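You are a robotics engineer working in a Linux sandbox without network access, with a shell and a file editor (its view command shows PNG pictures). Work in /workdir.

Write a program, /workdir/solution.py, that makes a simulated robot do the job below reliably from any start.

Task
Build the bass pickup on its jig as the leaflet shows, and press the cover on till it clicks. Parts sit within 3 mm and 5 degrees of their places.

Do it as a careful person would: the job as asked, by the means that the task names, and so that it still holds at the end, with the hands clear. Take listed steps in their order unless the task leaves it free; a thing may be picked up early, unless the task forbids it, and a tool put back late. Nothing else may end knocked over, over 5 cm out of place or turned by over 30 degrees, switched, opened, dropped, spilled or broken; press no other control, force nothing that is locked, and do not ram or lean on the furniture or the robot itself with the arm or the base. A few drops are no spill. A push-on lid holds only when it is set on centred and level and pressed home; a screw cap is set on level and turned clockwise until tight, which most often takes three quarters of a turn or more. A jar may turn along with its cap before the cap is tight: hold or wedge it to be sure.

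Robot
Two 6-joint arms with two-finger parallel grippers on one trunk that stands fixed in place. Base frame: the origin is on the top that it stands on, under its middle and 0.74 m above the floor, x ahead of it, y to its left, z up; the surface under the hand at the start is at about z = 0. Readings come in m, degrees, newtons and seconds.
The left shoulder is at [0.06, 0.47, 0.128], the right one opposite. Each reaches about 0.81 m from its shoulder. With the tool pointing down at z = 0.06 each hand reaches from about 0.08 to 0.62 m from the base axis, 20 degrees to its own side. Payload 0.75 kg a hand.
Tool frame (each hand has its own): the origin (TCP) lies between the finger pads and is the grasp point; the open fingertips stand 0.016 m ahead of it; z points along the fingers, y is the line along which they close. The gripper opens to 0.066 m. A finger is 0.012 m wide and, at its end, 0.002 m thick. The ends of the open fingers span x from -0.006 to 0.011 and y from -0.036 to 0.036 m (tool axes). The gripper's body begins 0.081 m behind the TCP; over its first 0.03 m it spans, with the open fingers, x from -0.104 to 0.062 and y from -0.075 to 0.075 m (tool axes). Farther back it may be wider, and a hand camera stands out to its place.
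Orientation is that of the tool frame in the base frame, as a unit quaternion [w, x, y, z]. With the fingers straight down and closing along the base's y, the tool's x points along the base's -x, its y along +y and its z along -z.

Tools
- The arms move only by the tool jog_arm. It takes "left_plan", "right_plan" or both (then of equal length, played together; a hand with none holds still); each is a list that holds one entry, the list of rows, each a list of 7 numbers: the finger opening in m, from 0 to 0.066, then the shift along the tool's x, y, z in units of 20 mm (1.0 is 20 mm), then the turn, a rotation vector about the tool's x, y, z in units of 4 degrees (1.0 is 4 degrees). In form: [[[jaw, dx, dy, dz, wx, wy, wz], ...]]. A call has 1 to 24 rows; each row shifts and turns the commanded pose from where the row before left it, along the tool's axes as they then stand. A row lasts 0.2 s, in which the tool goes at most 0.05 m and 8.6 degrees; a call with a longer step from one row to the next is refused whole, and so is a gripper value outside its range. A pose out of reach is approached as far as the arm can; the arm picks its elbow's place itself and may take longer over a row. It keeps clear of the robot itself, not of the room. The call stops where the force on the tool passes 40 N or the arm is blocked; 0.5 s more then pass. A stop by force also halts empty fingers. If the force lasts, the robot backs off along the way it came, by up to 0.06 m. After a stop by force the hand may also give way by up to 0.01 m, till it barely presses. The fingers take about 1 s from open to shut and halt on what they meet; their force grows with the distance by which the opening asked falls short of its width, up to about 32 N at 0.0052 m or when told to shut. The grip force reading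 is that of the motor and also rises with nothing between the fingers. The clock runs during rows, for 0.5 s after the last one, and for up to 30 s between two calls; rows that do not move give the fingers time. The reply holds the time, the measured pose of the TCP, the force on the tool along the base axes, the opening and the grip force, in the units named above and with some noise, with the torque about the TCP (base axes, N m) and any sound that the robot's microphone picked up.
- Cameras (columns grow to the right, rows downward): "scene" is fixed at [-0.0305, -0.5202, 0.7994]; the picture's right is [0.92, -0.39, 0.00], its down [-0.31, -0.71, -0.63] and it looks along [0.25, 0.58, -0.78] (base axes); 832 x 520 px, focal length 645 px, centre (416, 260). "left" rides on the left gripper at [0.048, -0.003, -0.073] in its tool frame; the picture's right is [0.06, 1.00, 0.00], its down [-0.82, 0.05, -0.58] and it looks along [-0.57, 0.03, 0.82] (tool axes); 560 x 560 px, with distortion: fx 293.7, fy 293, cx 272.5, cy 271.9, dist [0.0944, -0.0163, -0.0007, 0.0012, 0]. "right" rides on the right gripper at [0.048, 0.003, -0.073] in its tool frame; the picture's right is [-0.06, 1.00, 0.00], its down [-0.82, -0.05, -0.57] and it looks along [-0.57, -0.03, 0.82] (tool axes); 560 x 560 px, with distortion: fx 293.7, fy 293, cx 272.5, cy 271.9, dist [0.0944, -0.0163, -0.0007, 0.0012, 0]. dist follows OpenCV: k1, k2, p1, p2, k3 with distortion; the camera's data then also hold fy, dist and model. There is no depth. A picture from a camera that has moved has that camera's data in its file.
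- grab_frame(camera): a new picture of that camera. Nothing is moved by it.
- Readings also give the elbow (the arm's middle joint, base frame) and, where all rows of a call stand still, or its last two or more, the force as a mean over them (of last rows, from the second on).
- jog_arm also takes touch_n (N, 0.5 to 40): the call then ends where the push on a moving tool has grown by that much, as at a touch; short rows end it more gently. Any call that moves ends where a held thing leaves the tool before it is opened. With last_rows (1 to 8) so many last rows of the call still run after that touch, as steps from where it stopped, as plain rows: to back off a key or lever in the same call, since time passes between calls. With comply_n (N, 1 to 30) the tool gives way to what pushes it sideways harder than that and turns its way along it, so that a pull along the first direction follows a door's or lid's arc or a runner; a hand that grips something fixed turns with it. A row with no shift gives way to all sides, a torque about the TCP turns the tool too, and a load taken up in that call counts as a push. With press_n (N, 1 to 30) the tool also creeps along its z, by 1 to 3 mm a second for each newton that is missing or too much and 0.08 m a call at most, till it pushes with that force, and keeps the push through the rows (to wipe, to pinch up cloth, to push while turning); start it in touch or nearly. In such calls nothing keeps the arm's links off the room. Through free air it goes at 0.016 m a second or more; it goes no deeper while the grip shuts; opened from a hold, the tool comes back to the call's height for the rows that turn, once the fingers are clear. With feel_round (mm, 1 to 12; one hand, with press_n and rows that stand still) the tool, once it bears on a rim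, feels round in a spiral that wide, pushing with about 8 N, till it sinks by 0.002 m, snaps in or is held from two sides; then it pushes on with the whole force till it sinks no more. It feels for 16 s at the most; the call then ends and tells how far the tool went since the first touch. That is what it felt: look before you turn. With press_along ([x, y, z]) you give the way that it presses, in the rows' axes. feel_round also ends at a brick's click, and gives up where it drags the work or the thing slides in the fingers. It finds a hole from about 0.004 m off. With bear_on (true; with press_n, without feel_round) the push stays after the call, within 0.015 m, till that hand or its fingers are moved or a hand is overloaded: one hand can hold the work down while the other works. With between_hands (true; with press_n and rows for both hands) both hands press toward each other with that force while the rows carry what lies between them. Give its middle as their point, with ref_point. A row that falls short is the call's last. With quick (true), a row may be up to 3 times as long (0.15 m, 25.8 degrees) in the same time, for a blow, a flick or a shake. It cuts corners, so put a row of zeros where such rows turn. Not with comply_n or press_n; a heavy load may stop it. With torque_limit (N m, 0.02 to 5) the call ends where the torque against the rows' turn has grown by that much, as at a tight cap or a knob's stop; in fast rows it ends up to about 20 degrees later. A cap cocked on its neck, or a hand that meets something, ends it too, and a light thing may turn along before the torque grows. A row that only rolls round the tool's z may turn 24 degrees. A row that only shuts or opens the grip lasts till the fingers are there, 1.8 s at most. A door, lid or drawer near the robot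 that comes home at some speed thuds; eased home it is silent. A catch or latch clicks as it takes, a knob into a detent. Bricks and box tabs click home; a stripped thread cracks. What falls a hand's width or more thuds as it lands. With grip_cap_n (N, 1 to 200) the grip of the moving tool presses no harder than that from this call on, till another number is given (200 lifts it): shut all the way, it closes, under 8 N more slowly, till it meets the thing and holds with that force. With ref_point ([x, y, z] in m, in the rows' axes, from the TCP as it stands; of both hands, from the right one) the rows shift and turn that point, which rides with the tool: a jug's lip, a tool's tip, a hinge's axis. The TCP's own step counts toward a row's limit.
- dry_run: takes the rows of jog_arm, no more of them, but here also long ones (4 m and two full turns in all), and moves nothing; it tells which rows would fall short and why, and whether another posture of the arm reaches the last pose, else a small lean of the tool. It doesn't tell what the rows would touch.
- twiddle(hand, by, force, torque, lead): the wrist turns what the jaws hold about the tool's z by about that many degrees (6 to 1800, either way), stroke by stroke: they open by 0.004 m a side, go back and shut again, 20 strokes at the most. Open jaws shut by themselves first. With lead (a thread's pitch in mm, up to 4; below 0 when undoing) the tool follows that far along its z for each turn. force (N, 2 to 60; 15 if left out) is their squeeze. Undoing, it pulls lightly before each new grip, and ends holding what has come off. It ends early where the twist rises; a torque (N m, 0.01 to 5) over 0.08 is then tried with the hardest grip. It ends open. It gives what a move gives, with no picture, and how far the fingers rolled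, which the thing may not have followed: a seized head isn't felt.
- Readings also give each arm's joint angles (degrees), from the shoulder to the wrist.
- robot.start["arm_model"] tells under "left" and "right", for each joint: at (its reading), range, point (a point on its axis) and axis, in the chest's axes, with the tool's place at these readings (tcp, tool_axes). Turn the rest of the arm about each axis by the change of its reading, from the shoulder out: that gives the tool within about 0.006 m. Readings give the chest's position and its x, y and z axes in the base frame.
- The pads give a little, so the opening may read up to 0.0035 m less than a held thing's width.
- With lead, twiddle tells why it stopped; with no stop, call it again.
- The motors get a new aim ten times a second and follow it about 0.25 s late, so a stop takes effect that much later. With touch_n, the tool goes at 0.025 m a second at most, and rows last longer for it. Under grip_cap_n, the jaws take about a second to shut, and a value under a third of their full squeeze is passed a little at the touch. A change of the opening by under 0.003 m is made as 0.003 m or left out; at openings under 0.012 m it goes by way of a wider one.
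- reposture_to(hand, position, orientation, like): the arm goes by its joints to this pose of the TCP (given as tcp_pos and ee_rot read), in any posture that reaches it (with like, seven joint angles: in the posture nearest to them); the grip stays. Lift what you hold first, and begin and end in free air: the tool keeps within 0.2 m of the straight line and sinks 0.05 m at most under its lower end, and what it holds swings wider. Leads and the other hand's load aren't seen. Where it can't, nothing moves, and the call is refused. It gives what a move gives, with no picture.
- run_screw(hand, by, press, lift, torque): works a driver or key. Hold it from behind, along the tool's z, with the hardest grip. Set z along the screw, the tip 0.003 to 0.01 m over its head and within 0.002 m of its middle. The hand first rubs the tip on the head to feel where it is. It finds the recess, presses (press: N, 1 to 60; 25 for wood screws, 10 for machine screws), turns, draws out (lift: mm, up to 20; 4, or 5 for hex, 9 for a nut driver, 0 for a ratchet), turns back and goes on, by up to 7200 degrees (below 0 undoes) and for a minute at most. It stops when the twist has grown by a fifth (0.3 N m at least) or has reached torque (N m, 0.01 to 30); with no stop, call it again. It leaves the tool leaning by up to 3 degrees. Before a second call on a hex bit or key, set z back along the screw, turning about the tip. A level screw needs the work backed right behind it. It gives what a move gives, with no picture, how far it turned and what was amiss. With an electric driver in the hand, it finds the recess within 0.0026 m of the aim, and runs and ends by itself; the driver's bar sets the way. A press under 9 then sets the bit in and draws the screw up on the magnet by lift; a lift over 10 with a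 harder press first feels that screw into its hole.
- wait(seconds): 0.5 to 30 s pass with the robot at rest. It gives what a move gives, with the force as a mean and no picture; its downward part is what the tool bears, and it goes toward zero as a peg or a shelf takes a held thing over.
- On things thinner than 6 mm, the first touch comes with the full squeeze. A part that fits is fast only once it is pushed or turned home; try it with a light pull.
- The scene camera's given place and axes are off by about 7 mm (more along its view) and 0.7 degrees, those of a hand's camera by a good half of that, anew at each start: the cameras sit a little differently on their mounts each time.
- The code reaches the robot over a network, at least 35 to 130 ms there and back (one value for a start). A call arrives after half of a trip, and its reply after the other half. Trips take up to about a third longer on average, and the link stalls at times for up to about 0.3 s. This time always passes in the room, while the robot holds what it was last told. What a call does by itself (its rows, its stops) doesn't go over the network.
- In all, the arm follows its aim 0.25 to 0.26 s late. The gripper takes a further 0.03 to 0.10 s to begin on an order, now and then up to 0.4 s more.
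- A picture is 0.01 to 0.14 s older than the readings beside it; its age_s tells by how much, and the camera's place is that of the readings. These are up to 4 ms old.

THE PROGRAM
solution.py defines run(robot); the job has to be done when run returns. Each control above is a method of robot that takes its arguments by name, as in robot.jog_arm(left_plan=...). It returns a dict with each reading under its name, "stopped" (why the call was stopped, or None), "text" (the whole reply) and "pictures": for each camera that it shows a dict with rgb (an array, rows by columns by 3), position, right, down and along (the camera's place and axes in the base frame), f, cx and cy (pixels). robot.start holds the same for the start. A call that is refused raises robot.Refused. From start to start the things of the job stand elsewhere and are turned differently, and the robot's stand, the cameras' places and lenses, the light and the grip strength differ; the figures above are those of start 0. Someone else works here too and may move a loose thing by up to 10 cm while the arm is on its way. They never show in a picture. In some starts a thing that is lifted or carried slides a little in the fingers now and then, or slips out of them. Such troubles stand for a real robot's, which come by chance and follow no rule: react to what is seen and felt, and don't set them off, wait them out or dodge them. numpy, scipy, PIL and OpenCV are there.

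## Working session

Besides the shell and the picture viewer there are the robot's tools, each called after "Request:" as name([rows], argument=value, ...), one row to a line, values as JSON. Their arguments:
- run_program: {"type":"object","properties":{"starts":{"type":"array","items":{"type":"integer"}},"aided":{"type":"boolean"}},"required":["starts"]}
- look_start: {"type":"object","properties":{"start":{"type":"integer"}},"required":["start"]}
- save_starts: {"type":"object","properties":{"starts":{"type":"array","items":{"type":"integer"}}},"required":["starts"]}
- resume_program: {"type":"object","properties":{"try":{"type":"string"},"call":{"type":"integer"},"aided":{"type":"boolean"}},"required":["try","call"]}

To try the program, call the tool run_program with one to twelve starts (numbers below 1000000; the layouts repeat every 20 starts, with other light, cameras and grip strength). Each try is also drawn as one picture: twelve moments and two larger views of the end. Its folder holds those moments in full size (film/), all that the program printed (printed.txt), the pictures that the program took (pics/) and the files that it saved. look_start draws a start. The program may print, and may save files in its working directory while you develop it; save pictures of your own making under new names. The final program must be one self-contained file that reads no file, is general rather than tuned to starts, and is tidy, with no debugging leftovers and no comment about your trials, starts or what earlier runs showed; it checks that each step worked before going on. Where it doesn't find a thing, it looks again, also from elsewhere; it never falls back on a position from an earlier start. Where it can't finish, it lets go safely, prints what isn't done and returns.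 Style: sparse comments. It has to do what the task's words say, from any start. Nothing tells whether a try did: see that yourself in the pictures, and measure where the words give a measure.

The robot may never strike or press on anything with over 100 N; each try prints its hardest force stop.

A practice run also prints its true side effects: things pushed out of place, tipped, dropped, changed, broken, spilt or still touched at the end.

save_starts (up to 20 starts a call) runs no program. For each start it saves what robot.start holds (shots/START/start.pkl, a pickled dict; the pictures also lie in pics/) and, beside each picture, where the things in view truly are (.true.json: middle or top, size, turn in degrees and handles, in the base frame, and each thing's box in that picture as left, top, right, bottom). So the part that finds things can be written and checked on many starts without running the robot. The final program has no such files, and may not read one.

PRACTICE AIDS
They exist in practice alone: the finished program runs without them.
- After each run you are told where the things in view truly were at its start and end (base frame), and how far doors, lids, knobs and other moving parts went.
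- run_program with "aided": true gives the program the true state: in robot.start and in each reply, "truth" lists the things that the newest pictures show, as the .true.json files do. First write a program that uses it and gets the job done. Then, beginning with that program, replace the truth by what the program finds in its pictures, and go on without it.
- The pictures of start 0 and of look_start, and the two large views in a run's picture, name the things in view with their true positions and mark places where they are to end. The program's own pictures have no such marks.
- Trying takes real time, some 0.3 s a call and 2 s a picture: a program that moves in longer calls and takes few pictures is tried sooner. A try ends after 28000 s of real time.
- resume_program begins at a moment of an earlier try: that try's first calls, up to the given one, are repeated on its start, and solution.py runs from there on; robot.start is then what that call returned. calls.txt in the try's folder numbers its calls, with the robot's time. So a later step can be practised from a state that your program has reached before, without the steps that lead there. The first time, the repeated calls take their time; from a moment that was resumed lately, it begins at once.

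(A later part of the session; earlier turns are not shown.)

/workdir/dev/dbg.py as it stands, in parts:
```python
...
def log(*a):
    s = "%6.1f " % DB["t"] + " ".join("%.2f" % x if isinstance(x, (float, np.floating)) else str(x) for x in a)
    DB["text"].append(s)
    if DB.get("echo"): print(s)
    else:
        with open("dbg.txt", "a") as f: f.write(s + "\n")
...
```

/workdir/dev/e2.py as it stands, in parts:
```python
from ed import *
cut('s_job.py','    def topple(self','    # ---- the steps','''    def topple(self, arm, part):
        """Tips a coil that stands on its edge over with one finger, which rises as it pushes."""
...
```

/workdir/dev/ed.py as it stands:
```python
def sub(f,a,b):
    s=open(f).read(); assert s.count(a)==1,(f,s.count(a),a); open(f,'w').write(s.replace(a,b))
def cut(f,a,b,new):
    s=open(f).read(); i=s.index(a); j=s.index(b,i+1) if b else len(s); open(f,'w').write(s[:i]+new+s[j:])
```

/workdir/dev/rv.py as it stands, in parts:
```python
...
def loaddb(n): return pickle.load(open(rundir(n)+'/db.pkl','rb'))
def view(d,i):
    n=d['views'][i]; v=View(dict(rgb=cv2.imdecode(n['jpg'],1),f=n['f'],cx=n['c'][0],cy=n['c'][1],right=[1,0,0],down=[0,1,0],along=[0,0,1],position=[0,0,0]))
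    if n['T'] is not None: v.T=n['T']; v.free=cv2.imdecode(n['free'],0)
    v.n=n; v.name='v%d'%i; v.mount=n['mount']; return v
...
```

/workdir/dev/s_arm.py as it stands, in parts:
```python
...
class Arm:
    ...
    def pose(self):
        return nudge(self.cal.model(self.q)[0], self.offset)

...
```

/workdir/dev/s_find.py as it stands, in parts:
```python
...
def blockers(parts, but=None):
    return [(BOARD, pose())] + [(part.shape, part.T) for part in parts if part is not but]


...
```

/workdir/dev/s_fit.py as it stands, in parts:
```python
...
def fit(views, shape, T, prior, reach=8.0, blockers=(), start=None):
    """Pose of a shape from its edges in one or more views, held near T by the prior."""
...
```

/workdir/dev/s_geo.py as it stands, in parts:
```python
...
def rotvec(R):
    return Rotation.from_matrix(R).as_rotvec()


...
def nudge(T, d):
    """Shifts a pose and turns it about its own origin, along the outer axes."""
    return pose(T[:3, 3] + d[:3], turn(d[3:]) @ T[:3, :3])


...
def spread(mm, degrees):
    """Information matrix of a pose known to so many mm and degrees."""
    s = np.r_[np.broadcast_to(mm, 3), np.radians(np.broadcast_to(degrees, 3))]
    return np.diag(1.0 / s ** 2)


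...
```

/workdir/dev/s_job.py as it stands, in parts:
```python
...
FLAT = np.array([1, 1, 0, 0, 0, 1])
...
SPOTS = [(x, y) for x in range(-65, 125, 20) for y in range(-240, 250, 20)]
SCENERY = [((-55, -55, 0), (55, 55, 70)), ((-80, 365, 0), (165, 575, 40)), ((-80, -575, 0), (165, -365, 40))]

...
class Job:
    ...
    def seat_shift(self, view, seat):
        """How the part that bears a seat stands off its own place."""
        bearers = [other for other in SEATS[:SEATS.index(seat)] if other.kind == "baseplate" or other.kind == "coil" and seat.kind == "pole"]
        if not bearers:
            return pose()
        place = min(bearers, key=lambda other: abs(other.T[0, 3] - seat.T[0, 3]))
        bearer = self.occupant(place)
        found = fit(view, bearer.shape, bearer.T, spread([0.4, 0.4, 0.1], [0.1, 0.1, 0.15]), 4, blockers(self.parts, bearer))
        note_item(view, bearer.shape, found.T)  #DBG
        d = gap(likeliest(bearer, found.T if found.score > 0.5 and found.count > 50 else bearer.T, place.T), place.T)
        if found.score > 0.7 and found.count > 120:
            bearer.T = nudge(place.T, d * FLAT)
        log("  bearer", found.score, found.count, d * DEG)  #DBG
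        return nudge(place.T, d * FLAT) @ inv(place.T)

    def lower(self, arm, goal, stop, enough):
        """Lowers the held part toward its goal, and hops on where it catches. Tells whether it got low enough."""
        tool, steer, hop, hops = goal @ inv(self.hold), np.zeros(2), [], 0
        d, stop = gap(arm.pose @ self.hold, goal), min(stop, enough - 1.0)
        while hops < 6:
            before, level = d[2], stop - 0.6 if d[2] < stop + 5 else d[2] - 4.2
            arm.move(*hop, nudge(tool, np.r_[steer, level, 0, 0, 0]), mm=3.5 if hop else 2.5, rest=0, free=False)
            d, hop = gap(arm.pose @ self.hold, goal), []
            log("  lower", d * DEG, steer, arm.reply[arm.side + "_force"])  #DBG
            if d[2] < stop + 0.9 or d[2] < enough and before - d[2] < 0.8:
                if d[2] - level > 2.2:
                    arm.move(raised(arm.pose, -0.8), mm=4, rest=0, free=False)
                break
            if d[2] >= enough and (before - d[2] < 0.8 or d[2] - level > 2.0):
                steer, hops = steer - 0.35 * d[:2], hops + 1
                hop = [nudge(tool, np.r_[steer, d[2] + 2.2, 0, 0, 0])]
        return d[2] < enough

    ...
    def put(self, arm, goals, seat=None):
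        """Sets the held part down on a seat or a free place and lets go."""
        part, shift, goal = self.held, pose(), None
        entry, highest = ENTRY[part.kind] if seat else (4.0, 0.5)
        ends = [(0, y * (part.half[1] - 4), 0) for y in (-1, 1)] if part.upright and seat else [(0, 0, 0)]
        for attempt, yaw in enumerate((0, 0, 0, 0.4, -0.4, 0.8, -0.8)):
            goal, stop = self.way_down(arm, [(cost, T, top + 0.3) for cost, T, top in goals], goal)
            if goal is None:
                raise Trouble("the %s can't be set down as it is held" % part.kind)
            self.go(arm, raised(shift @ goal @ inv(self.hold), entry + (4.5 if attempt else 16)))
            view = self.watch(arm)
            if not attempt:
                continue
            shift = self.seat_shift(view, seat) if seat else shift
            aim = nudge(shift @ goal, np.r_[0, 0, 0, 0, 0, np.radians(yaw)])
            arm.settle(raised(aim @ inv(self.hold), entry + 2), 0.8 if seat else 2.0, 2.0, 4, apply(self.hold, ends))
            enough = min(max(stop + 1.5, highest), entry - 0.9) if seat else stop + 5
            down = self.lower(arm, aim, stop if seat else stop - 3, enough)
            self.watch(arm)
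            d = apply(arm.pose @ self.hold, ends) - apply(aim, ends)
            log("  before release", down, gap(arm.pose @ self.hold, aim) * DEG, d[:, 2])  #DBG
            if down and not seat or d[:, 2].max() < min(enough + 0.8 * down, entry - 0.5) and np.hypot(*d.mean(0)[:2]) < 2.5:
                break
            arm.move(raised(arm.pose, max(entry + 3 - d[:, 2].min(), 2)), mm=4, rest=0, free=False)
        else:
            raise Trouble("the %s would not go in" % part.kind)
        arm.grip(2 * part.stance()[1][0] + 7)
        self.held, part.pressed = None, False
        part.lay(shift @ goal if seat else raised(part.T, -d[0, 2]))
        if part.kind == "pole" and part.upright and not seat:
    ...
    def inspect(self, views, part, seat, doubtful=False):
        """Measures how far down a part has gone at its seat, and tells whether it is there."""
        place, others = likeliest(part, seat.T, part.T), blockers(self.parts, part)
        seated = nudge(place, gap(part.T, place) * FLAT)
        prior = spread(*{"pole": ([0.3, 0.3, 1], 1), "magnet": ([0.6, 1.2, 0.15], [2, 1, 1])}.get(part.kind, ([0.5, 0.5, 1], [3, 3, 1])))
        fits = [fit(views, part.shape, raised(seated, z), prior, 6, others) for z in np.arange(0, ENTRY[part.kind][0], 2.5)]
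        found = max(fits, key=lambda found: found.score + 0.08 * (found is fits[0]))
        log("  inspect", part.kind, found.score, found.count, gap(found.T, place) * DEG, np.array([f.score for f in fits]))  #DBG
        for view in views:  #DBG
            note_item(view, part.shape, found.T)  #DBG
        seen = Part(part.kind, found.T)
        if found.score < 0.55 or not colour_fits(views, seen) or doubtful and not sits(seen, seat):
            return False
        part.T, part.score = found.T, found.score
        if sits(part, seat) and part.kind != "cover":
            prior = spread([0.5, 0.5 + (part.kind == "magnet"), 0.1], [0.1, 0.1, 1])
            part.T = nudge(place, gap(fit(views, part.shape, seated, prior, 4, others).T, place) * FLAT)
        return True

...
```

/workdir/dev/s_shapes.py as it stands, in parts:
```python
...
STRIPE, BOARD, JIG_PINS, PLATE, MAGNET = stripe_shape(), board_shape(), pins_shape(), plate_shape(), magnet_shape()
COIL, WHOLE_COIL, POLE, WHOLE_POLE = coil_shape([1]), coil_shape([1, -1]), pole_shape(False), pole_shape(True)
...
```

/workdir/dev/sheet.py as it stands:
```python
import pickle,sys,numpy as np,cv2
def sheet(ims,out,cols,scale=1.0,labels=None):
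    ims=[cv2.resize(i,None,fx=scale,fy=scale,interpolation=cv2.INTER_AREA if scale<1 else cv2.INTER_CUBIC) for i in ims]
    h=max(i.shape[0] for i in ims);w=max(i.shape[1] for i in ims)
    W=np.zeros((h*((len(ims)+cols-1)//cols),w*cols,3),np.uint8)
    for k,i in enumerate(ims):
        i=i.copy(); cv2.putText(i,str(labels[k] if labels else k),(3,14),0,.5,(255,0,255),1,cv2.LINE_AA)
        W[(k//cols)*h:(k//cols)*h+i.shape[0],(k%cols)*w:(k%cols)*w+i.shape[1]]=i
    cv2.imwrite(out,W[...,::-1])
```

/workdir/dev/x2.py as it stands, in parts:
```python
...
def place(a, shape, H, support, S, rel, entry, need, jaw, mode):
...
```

```bash
cd /workdir/dev; cp ../solution.py good_028.py; for s in 104 105 109 113; do echo "== $s"; ./lg 28_$s s 150 | grep -v "^ *[0-9.]* PLAN\|reply" ; done; ./lg 28_104 s 120 | grep PLAN | head -7
```

```text
== 104
  44.9 STOCK [('baseplate', [-45, 205, 24], '', 0.75), ('magnet', [30, 205, 23], '', 0.69), ('cover', [89, -253, 23], '', 0.92), ('pole', [-126, -157,
 254.4 STOCK [('cover', [89, -253, 23], '', 0.9), ('pole', [-126, -156, 10], '', 0.68), ('pole', [-96, -249, 10], '', 0.72), ('pole', [-72, -57, 23], 
 629.3 STOP right stopped in row 6 (right hand): the held thing left the tool; the commanded pose is now the measured one []
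 629.3 TROUBLE the right arm was stopped
 645.9 STOCK [('cover', [91, -252, 23], '', 0.89), ('pole', [-43, -250, 31], '', 0.72)]
 696.6   press [ 0.28  0.89 -0.44  1.23 -0.62  0.06] [-4.0, -10.5, 31.7]
 706.7 REAL 1236 {'reposture_to': 4, 'jog_arm': 914, 'grab_frame': 192} cpu 115
== 105
  42.8 STOCK [('baseplate', [-45, 205, 24], '', 0.8), ('magnet', [30, 205, 23], '', 0.75), ('coil', [116, 105, 20], '', 0.97), ('coil', [104, 215, 19]
 315.6   before release False [-0.37  1.06 16.8   2.31 -0.95 -0.15] [16.78 16.82]
 340.1   before release False [-0.01  0.4  16.67  2.53 -0.59  0.26] [16.65 16.7 ]
 571.2   press [ 0.56 -0.09 -2.11  1.52 -0.64 -0.16] [-4.1, -9.5, 31.5]
 580.8 REAL 1098 {'reposture_to': 4, 'jog_arm': 869, 'grab_frame': 153} cpu 62
== 109
  43.4 STOCK [('baseplate', [-45, 205, 25], '', 0.85), ('magnet', [30, 205, 24], '', 0.6), ('coil', [60, 116, 20], '', 0.97), ('coil', [132, -3, 19], 
 480.6   before release False [-2.3   1.9  12.65  3.31  0.87  0.38] [12.62 12.67]
 645.4   press [ 0.09  0.53  4.09  0.4   0.02 -0.22] [-0.7, -1.8, 6.6]
 713.3   press [ 0.35  1.29 -0.42  1.1  -0.18 -0.08] [-2.0, -11.5, 32.6]
 722.8 REAL 1374 {'reposture_to': 4, 'jog_arm': 1076, 'grab_frame': 182} cpu 97
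== 113
  48.7 STOCK [('baseplate', [-45, 205, 24], '', 0.75), ('magnet', [31, 205, 23], '', 0.73), ('coil', [135, 245, 19], '', 0.97), ('coil', [131, -6, 19]
 270.2 TROUBLE the pole is not where it should be
 283.7 STOCK [('cover', [-105, -297, 17], '', 0.82), ('pole', [11, -302, 10], '', 0.76), ('pole', [-77, -118, 23], '', 0.68), ('pole', [-70, -64, 23],
 477.0 TROUBLE the pole is not where it should be
 495.0 STOCK [('cover', [-105, -297, 17], '', 0.82)]
 562.0 STOCK [('cover', [-105, -297, 18], '', 0.83), ('pole', [-126, 123, 10], '', 0.7)]
 715.5   press [-0.36 -0.05 -0.42  1.19 -0.21  0.19] [-0.9, -11.2, 31.8]
 725.6 REAL 1285 {'reposture_to': 4, 'jog_arm': 947, 'grab_frame': 197} cpu 122
  44.9 PLAN 0 baseplate [-44.67 205.03  24.22] left 0.11 to [ 0.  0. 31.] hold [ -0.   0. -90.]
  93.0 PLAN 1 magnet [ 30.41 205.49  23.44] left 0.17 to [ 0.   0.  32.9] hold [ -0.   0. -90.]
 131.3 PLAN 2 coil [162.52  86.98  10.21] left 4.61 to [108.85 -40.    23.9 ] hold [ 81.61  81.61 -60.39]
 138.7 PLAN 2 coil [161.99  86.18  11.59] left 1.24 to [108.85  -0.    23.9 ] hold [ 72.22  72.22 -67.34]
 167.7 PLAN 2 coil [98.68  0.23 19.73] left 0.12 to [-11.53   0.    37.65] hold [  0.   0. -90.]
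 254.4 PLAN 3 coil [232.6  263.26   7.23] left 6.22 to [11.53  0.   37.65] hold [-14.91  -3.94 -90.25]
 317.9 PLAN 4 pole [-22.84 121.29  23.29] left 0.24 to [ 11.53 -28.5   32.9 ] hold [ -0.   0. -75.]
```

View /workdir/runs/028_start104/film.png

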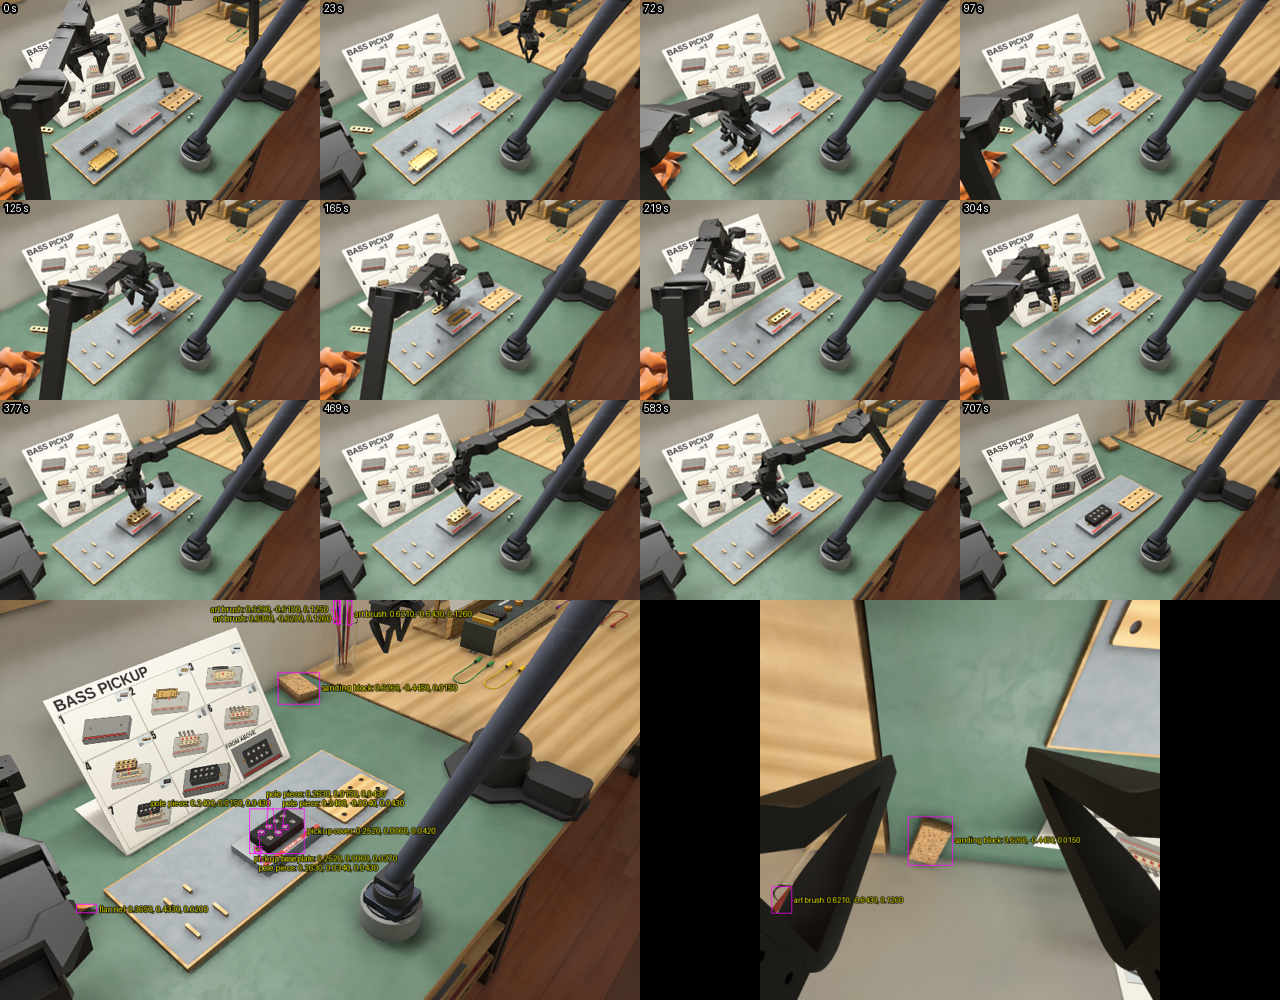

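```bash
cd /workdir/dev && ./lg 28_113 s 900 | grep STOCK; ./lg 28_113 255 290; echo; ./lg 28_113 462 500; echo; ./lg 28_105 300 326;  echo; ./lg 28_109 465 495; ./lg 28_109 615 660
```

```text
  48.7 STOCK [('baseplate', [-45, 205, 24], '', 0.75), ('magnet', [31, 205, 23], '', 0.73), ('coil', [135, 245, 19], '', 0.97), ('coil', [131, -6, 19], '', 0.91), ('cover', [-105, -297, 17], '', 0.82), ('pole', [-10, -108, 23], '', 0.78), ('pole', [11, -302, 10], '', 0.76), ('pole', [27, -98, 23], '', 0.71), ('pole', [2, -266, 23], '', 0.69), ('pole', [-77, -118, 23], '', 0.68), ('pole', [-70, -64, 23], '', 0.66), ('pole', [134, 270, 18], 'lying', 0.64), ('pole', [-78, -182, 23], '', 0.63)]
 283.7 STOCK [('cover', [-105, -297, 17], '', 0.82), ('pole', [11, -302, 10], '', 0.76), ('pole', [-77, -118, 23], '', 0.68), ('pole', [-70, -64, 23], '', 0.66), ('pole', [134, 270, 18], 'lying', 0.64), ('pole', [-78, -182, 23], '', 0.63), ('pole', [2, -265, 23], '', 0.71)]
 495.0 STOCK [('cover', [-105, -297, 17], '', 0.82)]
 562.0 STOCK [('cover', [-105, -297, 18], '', 0.83), ('pole', [-126, 123, 10], '', 0.7)]
 256.3   lower [ 0.63  0.26 11.36  0.45 -0.17  0.02] [0. 0.] [0.4, -0.2, 0.0]
 257.9   lower [ 0.35  0.13  9.67  0.19 -0.19  0.08] [0. 0.] [-0.3, -3.7, 0.4]
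 259.0   lower [ 0.39  0.46  8.77  0.23 -0.09  0.08] [0. 0.] [-1.5, -3.0, 0.2]
 259.0   held pole 0.66 0.66 60 [-0.23 -0.1  -0.25  0.47 -0.86 -0.03]
 259.0   before release True [ 0.43  0.62  9.19  1.95 -0.19 -0.01] [9.16 9.21]
 264.1   inspect pole 0.72 44 [-0.22 -1.22 -0.68  0.14  0.16 -0.23] [0.72 0.71 0.7  0.11 0.29 0.29 0.3 ]
 264.1 PLAN 6 pole [   2.13 -265.63   22.92] right 1.48 to [11.53  9.5  32.9 ] hold [ 4.71  8.16 59.87]
 270.2   see pole 0.35 44 [0.14 0.3  0.01 0.01 0.   0.  ]
 270.2 TROUBLE the pole is not where it should be
 283.7   inspect pole 0.66 132 [-0.06  0.38  8.99 -2.02 -0.3   0.  ] [0.   0.49 0.5  0.66 0.66 0.65 0.5 ]
 283.7   inspect pole 0.51 132 [-0.11 -0.23  4.58  1.93 -0.39  0.01] [0.   0.5  0.51 0.51 0.46 0.46 0.45]
 283.7   inspect pole 0.97 54 [-0.05 -0.35 -2.17  1.18 -0.13  0.  ] [0.   0.97 0.43 0.57 0.57 0.56 0.55]
 283.7   inspect pole 0.97 45 [-0.08 -0.34 -2.19  1.07 -0.28 -0.  ] [0.   0.97 0.45 0.6  0.59 0.59 0.57]
 283.7   inspect pole 0.65 132 [ 0.16  0.36  9.2  -1.88  0.39  0.  ] [0.   0.   0.49 0.65 0.65 0.64 0.5 ]
 283.7   inspect pole 0.53 132 [-0.26 -0.19  4.44  1.46 -1.24  0.01] [0.   0.51 0.52 0.53 0.46 0.47 0.44]
 283.7 STOCK [('cover', [-105, -297, 17], '', 0.82), ('pole', [11, -302, 10], '', 0.76), ('pole', [-77, -118, 23], '', 0.68), ('pole', [-70, -64, 23],
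 283.7 PLAN 6 pole [   2.15 -265.41   22.85] right 1.42 to [11.53  9.5  32.9 ] hold [ 5.89  7.68 74.84]

 471.1   see pole 0.49 44 [ 2.16  0.03 -0.   -0.    0.    0.42]
 473.9   see pole 0.51 44 [ 0.31  0.04  0.04  0.   -0.    0.28]
 477.0   grip pole 0.00 [ 0.12 -0.58  0.17]
 477.0 TROUBLE the pole is not where it should be
 495.0 STOCK [('cover', [-105, -297, 17], '', 0.82)]

 302.4   lower [ 1.05 -0.41 16.07  0.15 -0.1  -0.14] [-0.55 -0.38] [0.5, 0.6, 4.3]
 303.6   lower [ 1.05 -0.61 16.07  0.15 -0.1  -0.15] [-0.55 -0.38] [-0.1, 0.4, 7.2]
 306.7   lower [ 0.32 -0.85 16.09  0.24 -0.04 -0.16] [-0.92 -0.16] [0.0, -2.9, 5.9]
 309.1   lower [ 0.31  0.21 16.06 -0.02 -0.07 -0.22] [-1.03  0.13] [0.4, 0.0, 8.4]
 312.4   lower [-0.23  0.18 15.94  0.26  0.12  0.01] [-1.14  0.06] [0.3, 2.3, 8.6]
 315.6   lower [-0.46  0.48 15.88  0.14 -0.09 -0.07] [-1.06 -0.  ] [-0.4, 2.3, 8.7]
 315.6   held pole 0.57 0.57 72 [-0.05  0.05 -0.19 -0.18 -0.3  -0.  ]
 315.6   before release False [-0.37  1.06 16.8   2.31 -0.95 -0.15] [16.78 16.82]
 319.0   held pole 0.64 0.64 81 [ 0.75  0.05  0.21 -0.18  2.55 -0.  ]
 319.0   bearer 0.41 112 [-0.56 -0.18  0.    0.    0.   -0.07]
 324.6   lower [-0.11 -0.8  16.38 -0.11  0.   -0.16] [0. 0.] [-0.2, -1.4, 6.3]

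 467.3   lower [-0.33  2.08 11.24  0.85 -0.15 -0.08] [ 0.09 -0.87] [0.6, 2.7, 3.2]
 470.6   lower [-0.65  2.09 11.2   1.23 -0.21 -0.07] [ 0.2 -1.6] [0.9, 4.6, 2.9]
 474.0   lower [-1.1   1.61 12.49  0.53  0.16 -0.02] [ 0.43 -2.33] [-0.4, 1.0, 4.9]
 477.0   lower [-1.48  1.26 12.49  0.91  0.01  0.3 ] [ 0.82 -2.89] [-0.2, 2.5, 6.6]
 480.6   lower [-2.17  1.06 12.52  0.92  0.01  0.3 ] [ 1.33 -3.33] [-0.9, 2.3, 4.2]
 480.6   held pole 0.69 0.69 66 [-0.54  0.1   0.32 -0.13 -2.46  0.04]
 480.6   before release False [-2.3   1.9  12.65  3.31  0.87  0.38] [12.62 12.67]
 484.3   held pole 0.69 0.69 83 [ 0.42  0.19 -0.09 -0.33  0.8   0.11]
 484.3   bearer 0.29 139 [-0.11 -1.45  0.    0.    0.   -0.09]
 489.1   lower [-0.19  1.5  15.7   0.55 -0.09 -0.15] [0. 0.] [0.0, 1.4, 1.7]
 490.5   lower [-0.77  1.43 12.32  0.41 -0.17  0.22] [0. 0.] [0.0, 1.6, 3.0]
 491.7   lower [-0.2   1.41  8.79  0.64 -0.04 -0.02] [0. 0.] [0.2, 2.0, 3.7]
 491.7   held pole 0.75 0.75 60 [-0.54 -0.19  0.28  0.68 -2.54 -0.19]
 491.7   before release True [ 0.03  2.54  9.24  4.23 -0.11 -0.27] [9.2  9.28]
 617.1   grip pole 8.10 [-0.36 -0.59 -0.46]
 617.1   held pole 0.69 0.69 83 [-0.21 -0.16 -0.15 -0.49  0.35  0.04]
 622.6   held pole 0.69 0.69 83 [ 0.26 -0.08 -0.16  0.47  0.62 -0.04]
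 623.8   held pole 0.58 0.58 83 [ 0.32  0.03  0.02 -0.08  0.94  0.01]
 623.8   bearer 0.88 123 [ 0.26 -2.24  0.11  0.05  0.02  0.22]
 625.7   lower [ 0.16  0.93 16.32 -0.24  0.19 -0.33] [0. 0.] [0.9, 5.0, 0.2]
 627.1   lower [ 0.07  0.95 13.29  0.16 -0.33 -0.17] [0. 0.] [0.9, 2.5, 0.7]
 628.5   lower [-0.21  0.64  8.85  0.   -0.09 -0.08] [0. 0.] [0.1, 0.5, 2.2]
 628.5   held pole 0.59 0.59 60 [-0.25 -0.31 -0.2   0.99 -1.14 -0.07]
 628.5   before release True [-0.15  1.58  9.16  2.4  -0.02 -0.22] [9.15 9.18]
 633.5   inspect pole 0.82 44 [ 0.32 -1.86  1.49 -1.78  0.5   0.22] [0.82 0.82 0.8  0.76 0.4  0.47 0.48]
 645.4   press [ 0.09  0.53  4.09  0.4   0.02 -0.22] [-0.7, -1.8, 6.6]
 650.5   inspect coil 0.95 163 [ 0.44 -1.21 -0.33  0.8   0.22  0.3 ] [0.95 0.94 0.93]
 658.3   inspect coil 0.86 328 [ 0.4  -0.51  0.44  0.28  0.01  0.32] [0.86 0.86 0.85]
 658.3   inspect coil 0.89 327 [ 0.11 -0.95  0.41  0.21  0.82  0.17] [0.89 0.89 0.89]
 658.3   inspect pole 0.65 88 [ 0.1  -0.75  1.    0.03  0.29 -0.02] [0.65 0.66 0.66 0.65 0.38 0.19 0.25]
 658.3   inspect pole 0.64 88 [-0.27 -1.25 -0.22 -0.38  0.16 -0.15] [0.64 0.63 0.64 0.63 0.19 0.24 0.25]
 658.3   inspect pole 0.72 88 [ 0.06 -0.87 -0.39 -0.67 -0.61 -0.05] [0.72 0.72 0.7  0.68 0.23 0.2  0.24]
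 658.3   inspect pole 0.71 88 [ 0.58 -1.27  0.26 -0.95 -1.3  -0.13] [0.71 0.7  0.68 0.46 0.27 0.42 0.36]
 658.3   inspect pole 0.71 88 [ 0.13 -0.78  0.26  0.13  1.49 -0.09] [0.71 0.71 0.7  0.44 0.41 0.33 0.28]
 658.3   inspect pole 0.73 88 [ 0.02 -1.05  0.63  0.05  1.49 -0.12] [0.73 0.73 0.72 0.45 0.49 0.52 0.55]
 658.3   inspect pole 0.68 88 [ 0.22 -1.45  0.71 -1.35 -0.28  0.03] [0.68 0.67 0.66 0.63 0.45 0.46 0.29]
 658.3   inspect pole 0.71 88 [ 0.03 -0.55 -0.23  0.41 -0.6   0.22] [0.71 0.68 0.67 0.65 0.27 0.36 0.34]
 658.3 PLAN 12 cover [  80.96 -294.68   19.93] right 0.76 to [ 0.   0.  32.9] hold [ -0.   0. -90.]
```

```bash
cd /workdir/dev && ./lg 28_105 280 360 "settle"; sed -n 1,60p rv.py
```

```text
 280.6   look right v65 0.86 207 [-0.13  0.15 -0.14  0.04 -0.01  0.12]
 280.6   see pole 0.71 44 [ 0.24  0.15  0.08  0.02 -0.03  0.01]
 284.3   grip pole 8.00 [0.1  0.47 0.  ]
 284.3   look right v66 0.81 167 [-0.05 -0.15 -0.42 -0.02 -0.03  0.13]
 284.3   held pole 0.55 0.55 81 [-1.15 -0.27  0.1   0.44 -2.3   0.01]
 292.5   look right v67 0.88 262 [ 0.16  0.15 -0.08 -0.05  0.02 -0.16]
 292.5   held pole 0.62 0.62 81 [ 0.9   0.05  0.14 -0.15  2.86 -0.  ]
 293.7   look right v68 0.85 238 [-0.05  0.04 -0.01 -0.01  0.14 -0.  ]
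 293.7   held pole 0.54 0.54 81 [ 0.43  0.09  0.64 -0.38  2.02 -0.01]
 293.7   bearer 0.42 105 [-0.56 -0.18  0.    0.    0.   -0.07]
 299.4   lower [ 1.57  1.07 18.9   0.32 -0.12 -0.11] [0. 0.] [0.2, -0.3, 1.4]
 302.4   lower [ 1.05 -0.41 16.07  0.15 -0.1  -0.14] [-0.55 -0.38] [0.5, 0.6, 4.3]
 303.6   lower [ 1.05 -0.61 16.07  0.15 -0.1  -0.15] [-0.55 -0.38] [-0.1, 0.4, 7.2]
 306.7   lower [ 0.32 -0.85 16.09  0.24 -0.04 -0.16] [-0.92 -0.16] [0.0, -2.9, 5.9]
 309.1   lower [ 0.31  0.21 16.06 -0.02 -0.07 -0.22] [-1.03  0.13] [0.4, 0.0, 8.4]
 312.4   lower [-0.23  0.18 15.94  0.26  0.12  0.01] [-1.14  0.06] [0.3, 2.3, 8.6]
 315.6   lower [-0.46  0.48 15.88  0.14 -0.09 -0.07] [-1.06 -0.  ] [-0.4, 2.3, 8.7]
 315.6   look right v69 0.84 234 [-0.15  0.17  0.09 -0.03  0.08 -0.08]
 315.6   held pole 0.57 0.57 72 [-0.05  0.05 -0.19 -0.18 -0.3  -0.  ]
 315.6   before release False [-0.37  1.06 16.8   2.31 -0.95 -0.15] [16.78 16.82]
 319.0   look right v70 0.86 247 [-0.03  0.07 -0.14 -0.07  0.03 -0.15]
 319.0   held pole 0.64 0.64 81 [ 0.75  0.05  0.21 -0.18  2.55 -0.  ]
 319.0   bearer 0.41 112 [-0.56 -0.18  0.    0.    0.   -0.07]
 324.6   lower [-0.11 -0.8  16.38 -0.11  0.   -0.16] [0. 0.] [-0.2, -1.4, 6.3]
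 327.3   lower [-0.43 -0.04 16.41 -0.02  0.08 -0.16] [0.04 0.28] [-1.0, -3.2, 6.0]
 330.8   lower [ 0.13  1.33 16.34  0.15  0.05  0.  ] [0.19 0.29] [0.6, 1.0, 9.8]
 333.7   lower [-0.14  0.7  16.35  0.31  0.02  0.14] [ 0.14 -0.17] [1.0, 1.0, 8.9]
 336.9   lower [ 0.16 -0.   16.29  0.12 -0.11 -0.26] [ 0.19 -0.42] [-0.8, -1.0, 8.4]
 340.1   lower [-0.17 -0.07 16.23  0.15  0.04  0.15] [ 0.14 -0.42] [-0.5, 1.9, 9.8]
 340.1   look right v71 0.84 233 [-0.06 -0.17  0.03 -0.02  0.04 -0.02]
 340.1   held pole 0.55 0.55 72 [ 0.04  0.04 -0.09 -0.16  0.12 -0.  ]
 340.1   before release False [-0.01  0.4  16.67  2.53 -0.59  0.26] [16.65 16.7 ]
 343.6   look right v72 0.87 247 [-0.08  0.14 -0.06 -0.05  0.01 -0.  ]
 343.6   held pole 0.62 0.62 81 [ 0.93  0.09  0.14 -0.31  3.01 -0.  ]
 343.6   bearer 0.41 112 [-0.56 -0.18  0.    0.    0.   -0.07]
 346.9   lower [-0.07 -0.34 16.45  0.05  0.06  0.03] [0. 0.] [1.1, 2.4, 6.9]
 349.8   lower [ 0.96  0.39 14.44  0.19 -0.13 -0.07] [0.02 0.12] [0.5, 1.2, 2.0]
 353.2   lower [ 0.88 -0.31 12.83  0.18 -0.14 -0.02] [-0.31 -0.02] [0.9, 1.6, 1.9]
 356.0   lower [ 0.89  0.03  9.77 -0.02  0.13 -0.04] [-0.62  0.09] [0.2, 1.1, 1.6]
 357.4   lower [ 0.71 -0.04  6.84  0.1  -0.06 -0.08] [-0.62  0.09] [1.3, 1.9, 3.0]
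 357.4   look right v73 0.82 219 [-0.08 -0.32 -0.12  0.    0.03 -0.  ]
 357.4   held pole 0.69 0.69 56 [ 0.77 -0.07  0.67  0.1   3.14  0.  ]
 357.4   before release True [ 0.89 -0.34  6.25 -0.07 -0.4  -0.09] [6.25 6.25]
"""view loader for db.pkl"""
from s_arm import *
import s_shapes as SH, glob, sys
from sheet import sheet
from vis import draw, rectify
def rundir(n):
    n=str(n).split('_'); return sorted(glob.glob('/workdir/runs/%03d_start%s'%(int(n[0]),n[1] if n[1:] else '*')))[0]
def loaddb(n): return pickle.load(open(rundir(n)+'/db.pkl','rb'))
def view(d,i):
    n=d['views'][i]; v=View(dict(rgb=cv2.imdecode(n['jpg'],1),f=n['f'],cx=n['c'][0],cy=n['c'][1],right=[1,0,0],down=[0,1,0],along=[0,0,1],position=[0,0,0]))
    if n['T'] is not None: v.T=n['T']; v.free=cv2.imdecode(n['free'],0)
    v.n=n; v.name='v%d'%i; v.mount=n['mount']; return v
def show(d,ids,cols=3,S=1,crop=None,over=True,out='/workdir/dev/a.png'):
    ims=[]
    for i in ids:
        v=view(d,i); im=draw(v,[(getattr(SH,k),T) for k,T in v.n['items']] if over else [],S)
        if crop: im=im[int(crop[2]*S):int(crop[3]*S),int(crop[0]*S):int(crop[1]*S)]
        ims.append(im)
    sheet(ims,out,cols,labels=list(ids))
if __name__=='__main__':
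    a=sys.argv; o=dict(x.split('=') for x in a[2:] if '=' in x)
    show(loaddb(a[1]),[int(x) for x in a[2:] if '=' not in x],int(o.get('c',3)),float(o.get('s',1)),eval(o.get('crop','None')),int(o.get('o',1)))
```

```bash
cd /workdir/dev && python rv.py 28_105 68 70 73 c=3 s=4 crop=210,220,310,350 o=1 && cp a.png b.png && python rv.py 28_105 68 70 73 c=3 s=4 crop=210,220,310,350 o=0 && python -c "
import cv2,numpy as np
cv2.imwrite('a.png',np.vstack([cv2.imread('a.png'),cv2.imread('b.png')]))"
```

```text
(no output)
```

View /workdir/dev/a.png

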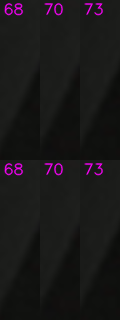

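```bash
cd /workdir/dev && python rv.py 28_105 68 70 73 c=3 s=3.5 crop=215,330,190,320 o=1 && cp a.png b.png && python rv.py 28_105 68 70 73 c=3 s=3.5 crop=215,330,190,320 o=0 && python -c "
import cv2,numpy as np
cv2.imwrite('a.png',np.vstack([cv2.imread('a.png'),cv2.imread('b.png')]))"
```

```text
(no output)
```

View /workdir/dev/a.png

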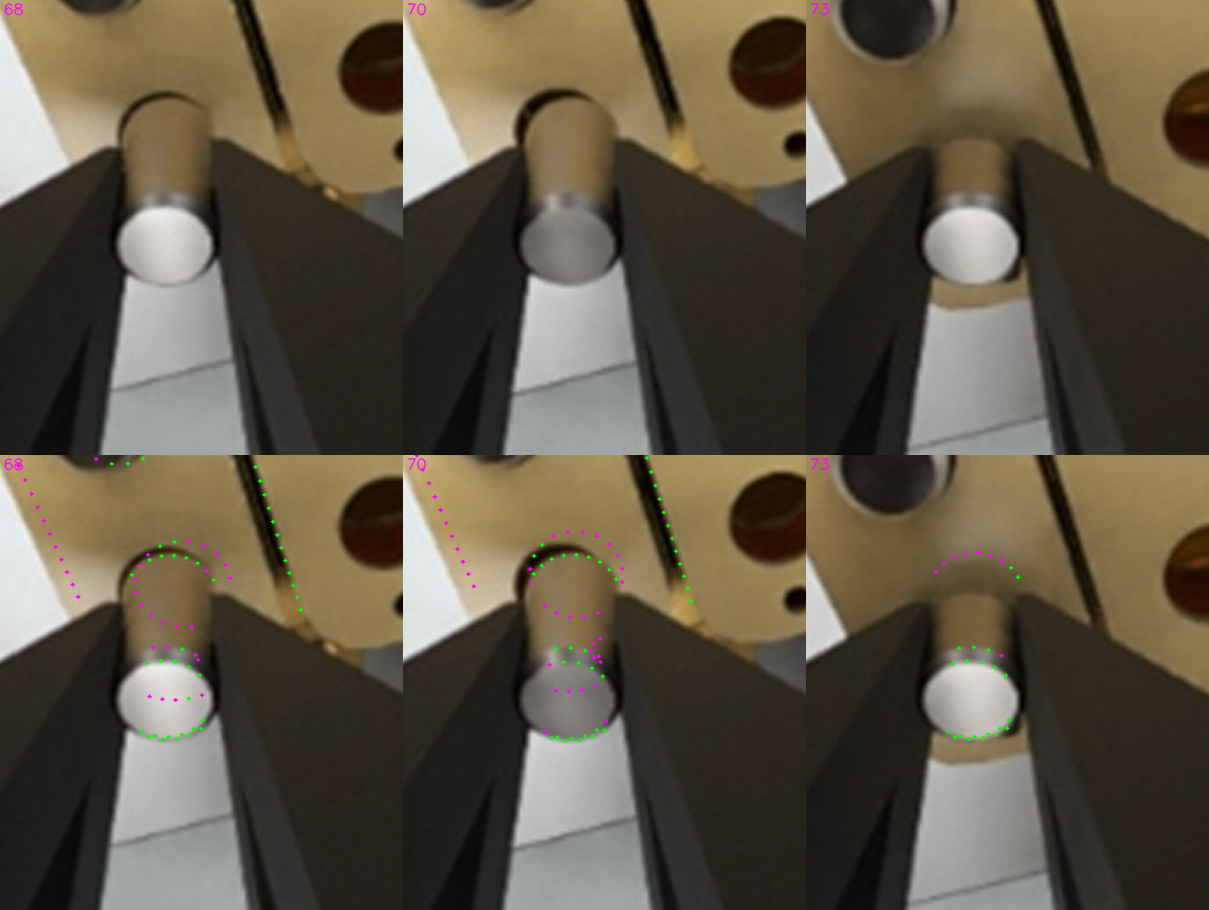

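```bash
cd /workdir/dev && cat > t20.py <<'EOF'
from rv import *
from s_job import *
import collections
for run in sys.argv[1:]:
    d=loaddb(run); out=[]
    for i,n in enumerate(d['views']):
        names=[k for k,_ in n['items']]
        if names not in (['WHOLE_POLE','COIL'],['COIL','PLATE'],['MAGNET','PLATE'],['COVER','PLATE']): continue
        v=view(d,i); (hk,hT),(bk,bT)=n['items']
        others=[(BOARD,pose()),(getattr(SH,hk),hT)]
        if bk=='COIL': others+=[(COIL,pose((-bT[0,3],0,bT[2,3])))]
        if hk=='COVER': continue
        fs=[fit(v,getattr(SH,bk),bT,spread([.6,.6,.1],[.1,.1,.15]),4,others,nudge(bT,np.r_[x,y,0,0,0,0])) for x,y in ((0,0),(1.2,0),(-1.2,0),(0,1.2),(0,-1.2))]
        b=max(fs,key=lambda f:f.score)
        if b.score>fs[0].score+.03 or b.score<.6: print(run,i,n['t'],hk,bk,'%.2f -> %.2f'%(fs[0].score,b.score),b.count,bT[:2,3],fs[0].T[:2,3],b.T[:2,3])
EOF
python t20.py 28_104 28_105 28_109 28_113 26_70 26_87
```

```text
28_104 25 112.2 MAGNET PLATE 0.70 -> 0.75 217 [-0.22 -0.23] [-0.22 -0.24] [-0.23  0.28]
28_104 68 309.3 COIL PLATE 0.54 -> 0.55 154 [0.11 0.02] [0.25 0.05] [0.28 0.05]
28_105 25 101.3 MAGNET PLATE 0.74 -> 0.79 220 [-0.02  0.24] [-0.02  0.21] [0.   0.49]
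28_105 40 165.5 COIL PLATE 0.48 -> 0.51 144 [0.04 0.03] [0.19 0.01] [ 0.05 -0.57]
28_109 41 218.1 COIL PLATE 0.53 -> 0.53 154 [ 0.14 -0.45] [ 0.17 -1.04] [ 0.17 -1.04]
28_109 94 484.3 WHOLE_POLE COIL 0.29 -> 0.40 163 [-11.79  -2.16] [-11.83  -2.21] [-10.22  -2.19]
28_113 40 191.0 COIL PLATE 0.19 -> 0.20 41 [-0.07 -0.14] [ 0.69 -0.15] [ 0.71 -0.15]
26_70 33 156.7 COIL PLATE 0.64 -> 0.71 169 [-0.15 -0.19] [-0.23  0.17] [-0.17  0.33]
26_70 42 225.9 COIL PLATE 0.47 -> 0.47 122 [ 0.18 -0.14] [ 0.2  -0.15] [ 0.2  -0.15]
26_70 44 248.6 COIL PLATE 0.43 -> 0.44 120 [0.11 0.17] [0.2 0.2] [0.13 0.76]
26_70 46 273.1 COIL PLATE 0.44 -> 0.45 117 [ 0.18 -0.  ] [0.18 0.89] [0.3  0.88]
26_70 48 295.2 COIL PLATE 0.43 -> 0.43 122 [0.03 0.55] [0.14 0.58] [0.14 0.58]
26_70 50 319.4 COIL PLATE 0.41 -> 0.41 120 [0.14 0.06] [0.19 0.82] [0.24 0.84]
26_70 52 344.5 COIL PLATE 0.43 -> 0.43 119 [0.17 0.52] [0.36 0.51] [0.37 0.51]
26_70 70 427.6 COIL PLATE 0.12 -> 0.14 80 [ 0.24 -0.15] [ 0.16 -0.44] [1.72 0.62]
26_87 40 189.4 COIL PLATE 0.49 -> 0.49 149 [ 0.12 -1.1 ] [ 0.09 -1.13] [ 0.01 -1.14]
```

```bash
cd /workdir/dev && cat > t21.py <<'EOF'
from rv import *
from s_job import *
d=loaddb('28_105')
for i in (68,70,72):
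    n=d['views'][i]; v=view(d,i); (hk,hT),(bk,bT)=n['items']
    others=[(BOARD,pose()),(getattr(SH,hk),hT),(COIL,pose((-bT[0,3],0,bT[2,3])))]
    print(i,bT[:3,3],np.degrees(rotvec(bT[:3,:3])))
    for s in (.4,.6):
      for x,y in ((0,0),(1.2,0),(-1.2,0),(0,1.2),(0,-1.2)):
        f=fit(v,COIL,bT,spread([s,s,.1],[.1,.1,.15]),4,others,nudge(bT,np.r_[x,y,0,0,0,0])); print('  ',s,x,y,round(f.score,2),f.count,f.T[:3,3])
EOF
python t21.py; ./lg 28_105 130 400 | grep "bearer\|inspect coil\|inspect pole\|PLAN" | cut -c1-110
```

```text
68 [10.72  0.03 37.65] [-0.   -0.   -0.05]
   0.4 0 0 0.76 146 [12.55 -0.   37.7 ]
   0.4 1.2 0 0.79 146 [12.62 -0.06 37.75]
   0.4 -1.2 0 0.15 146 [11.26  0.03 37.66]
   0.4 0 1.2 0.09 103 [10.73  0.16 37.65]
   0.4 0 -1.2 0.08 103 [10.72 -0.11 37.66]
   0.6 0 0 0.79 146 [12.62 -0.06 37.74]
   0.6 1.2 0 0.79 146 [12.64 -0.07 37.74]
   0.6 -1.2 0 0.08 103 [10.72  0.04 37.65]
   0.6 0 1.2 0.76 146 [12.57  0.08 37.69]
   0.6 0 -1.2 0.79 146 [12.62 -0.07 37.74]
70 [10.77 -0.16 37.65] [-0.   -0.   -0.06]
   0.4 0 0 0.77 152 [12.66  0.38 37.75]
   0.4 1.2 0 0.78 152 [12.72  0.37 37.8 ]
   0.4 -1.2 0 0.31 154 [10.93 -0.21 37.65]
   0.4 0 1.2 0.77 152 [12.68  0.42 37.75]
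   0.4 0 -1.2 0.1 112 [10.76 -0.55 37.63]
   0.6 0 0 0.78 152 [12.73  0.39 37.79]
   0.6 1.2 0 0.78 152 [12.74  0.38 37.78]
   0.6 -1.2 0 0.09 110 [ 9.91  0.46 37.65]
   0.6 0 1.2 0.78 152 [12.73  0.38 37.79]
   0.6 0 -1.2 0.11 110 [10.75 -0.89 37.66]
72 [10.73 -0.21 37.65] [ 0.   -0.   -0.06]
   0.4 0 0 0.77 156 [12.47  0.16 37.78]
   0.4 1.2 0 0.77 156 [12.46  0.15 37.77]
   0.4 -1.2 0 0.29 154 [10.96 -0.05 37.66]
   0.4 0 1.2 0.77 156 [12.47  0.14 37.77]
   0.4 0 -1.2 0.77 156 [12.46  0.17 37.77]
   0.6 0 0 0.77 156 [12.47  0.15 37.76]
   0.6 1.2 0 0.77 156 [12.48  0.18 37.75]
   0.6 -1.2 0 0.27 155 [11.   -0.07 37.66]
   0.6 0 1.2 0.77 156 [12.47  0.15 37.76]
   0.6 0 -1.2 0.77 156 [12.48  0.17 37.76]
 134.8   bearer 0.79 135 [ 0.04  0.14 -0.01  0.02  0.01 -0.01]
 147.6   inspect coil 0.96 232 [ 0.05 -0.64  0.56 -0.03  0.26  0.07] [0.96 0.96 0.95]
 147.6 PLAN 3 coil [103.63 215.2   19.31] left 1.25 to [11.53  0.   37.65] hold [ -0.   0. -90.]
 165.5   bearer 0.77 77 [ 0.04  0.03  0.02 -0.02  0.    0.12]
 177.1   inspect coil 0.94 232 [-0.09 -0.03  0.38 -0.24 -0.17 -0.06] [0.94 0.94 0.94]
 177.1 PLAN 4 pole [-30.87  98.21  23.12] left 0.79 to [ 11.53 -28.5   32.9 ] hold [  -8.24    6.33 -104.76]
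 198.2   bearer 0.90 142 [-0.06  0.    0.07 -0.   -0.01 -0.14]
 210.8   inspect pole 0.69 44 [-0.08  0.2  -0.66 -0.67  0.32 -0.14] [0.69 0.66 0.61 0.36 0.22 0.42 0.41]
 210.8 PLAN 5 pole [-22.9  -97.22  23.09] right 0.53 to [11.53 -9.5  32.9 ] hold [ 0.  0. 75.]
 231.6   bearer 0.95 101 [ 0.16  0.2   0.03 -0.01  0.   -0.04]
 242.7   inspect pole 0.70 44 [-0.01  0.14 -0.57 -0.05 -0.79 -0.04] [0.7  0.67 0.65 0.52 0.13 0.08 0.13]
 242.7 PLAN 6 pole [ -76.98 -179.1    22.96] right 0.74 to [11.53  9.5  32.9 ] hold [ 7.07  7.07 89.8 ]
 261.6   bearer 0.92 125 [-0.56 -0.18  0.06  0.01 -0.01 -0.07]
 273.3   inspect pole 0.63 44 [-0.01 -0.3   1.28  0.51  2.03 -0.06] [0.63 0.64 0.65 0.56 0.31 0.19 0.22]
 273.3 PLAN 7 pole [ -46.17 -243.17   22.93] right 0.25 to [11.53 28.5  32.9 ] hold [ 0.  0. 45.]
 293.7   bearer 0.42 105 [-0.56 -0.18  0.    0.    0.   -0.07]
 319.0   bearer 0.41 112 [-0.56 -0.18  0.    0.    0.   -0.07]
 343.6   bearer 0.41 112 [-0.56 -0.18  0.    0.    0.   -0.07]
 362.5   inspect pole 0.69 44 [-0.21 -0.45 -0.03  0.99  1.28 -0.07] [0.69 0.7  0.69 0.47 0.33 0.2  0.4 ]
 362.5 PLAN 8 pole [-102.72 -160.27    9.9 ] right 1.79 to [-11.53 -28.5   32.9 ] hold [ 0. -9. -0.]
 381.6   bearer 0.94 85 [ 0.15 -1.05  0.04  0.   -0.01 -0.04]
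 397.6   inspect pole 0.65 44 [-0.04 -1.02 -0.18 -0.38 -0.81 -0.04] [0.65 0.65 0.62 0.6  0.52 0.37 0.31]
 397.6 PLAN 9 pole [-100.97 -205.32    9.98] right 1.56 to [-11.53  -9.5   32.9 ] hold [ 14.12   0.   179.45]
```

```bash
cd /workdir/dev && cat > e3.py <<'EOF'
from ed import *
sub('s_job.py','''        found = fit(view, bearer.shape, bearer.T, spread([0.4, 0.4, 0.1], [0.1, 0.1, 0.15]), 4, blockers(self.parts, bearer))
''','''        prior, others, found = spread([0.5, 0.5, 0.1], [0.1, 0.1, 0.15]), blockers(self.parts, bearer), None
        for x, y in ((0, 0), (1.4, 0), (-1.4, 0), (0, 1.4), (0, -1.4)):
            other = fit(view, bearer.shape, bearer.T, prior, 4, others, nudge(bearer.T, np.r_[x, y, 0, 0, 0, 0]))
            found = other if found is None or other.score > found.score + 0.1 else found
            if found.score > 0.8:
                break
''')
sub('s_job.py','''            bearer.T = nudge(place.T, d * FLAT)
        log(''','''            bearer.T = nudge(place.T, np.clip(d * FLAT, -1, 1))
        log(''')
sub('s_job.py','def lower(self, arm, goal, stop, enough):','def lower(self, arm, goal, stop, enough, entry):')
sub('s_job.py','stop if seat else stop - 3, enough)','stop if seat else stop - 3, enough, entry)')
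sub('s_job.py','''                steer, hops = steer - 0.35 * d[:2], hops + 1
''','''                # Once in its hole the part shows the way
                steer, hops = steer + (0.5 * (d[:2] - steer) if d[2] < entry - 3 else -0.35 * d[:2]), hops + 1
''')
sub('s_job.py','np.hypot(*d.mean(0)[:2]) < 2.5:','np.hypot(*d.mean(0)[:2]) < 4:')
sub('s_job.py','for attempt, yaw in enumerate((0, 0, 0, 0.4, -0.4, 0.8, -0.8)):','for attempt, (x, y, yaw) in enumerate(RETRIES):')
sub('s_job.py','np.r_[0, 0, 0, 0, 0, np.radians(yaw)])','np.r_[x, y, 0, 0, 0, np.radians(yaw)])')
sub('s_job.py','''SCENERY = [''','''RETRIES = [(0, 0, 0)] * 3 + [(0.8, 0, 0.4), (-0.8, 0, -0.4), (0, 0.8, 0.8), (0, -0.8, -0.8)]
SCENERY = [''')
sub('s_job.py','''found.score + 0.08 * (found is fits[0]))''','''found.score + 0.08 * (found is fits[0]) - (found.T[2, 3] < place[2, 3] - 1.8))''')
EOF
python e3.py && ./mk && cat > tr <<'EOF'
#!/bin/bash
# tr RUN : troubles and retries of all starts in a run
for d in /workdir/runs/0*$1_start*; do s=${d##*start}; echo "== $s"; ./lg $1_$s s ${2:-130} | grep -v "^ *[0-9.]* PLAN\|reply\|STOCK"; done
EOF
chmod +x tr; mv tr trb
```

```text
1927 ../solution.py
```

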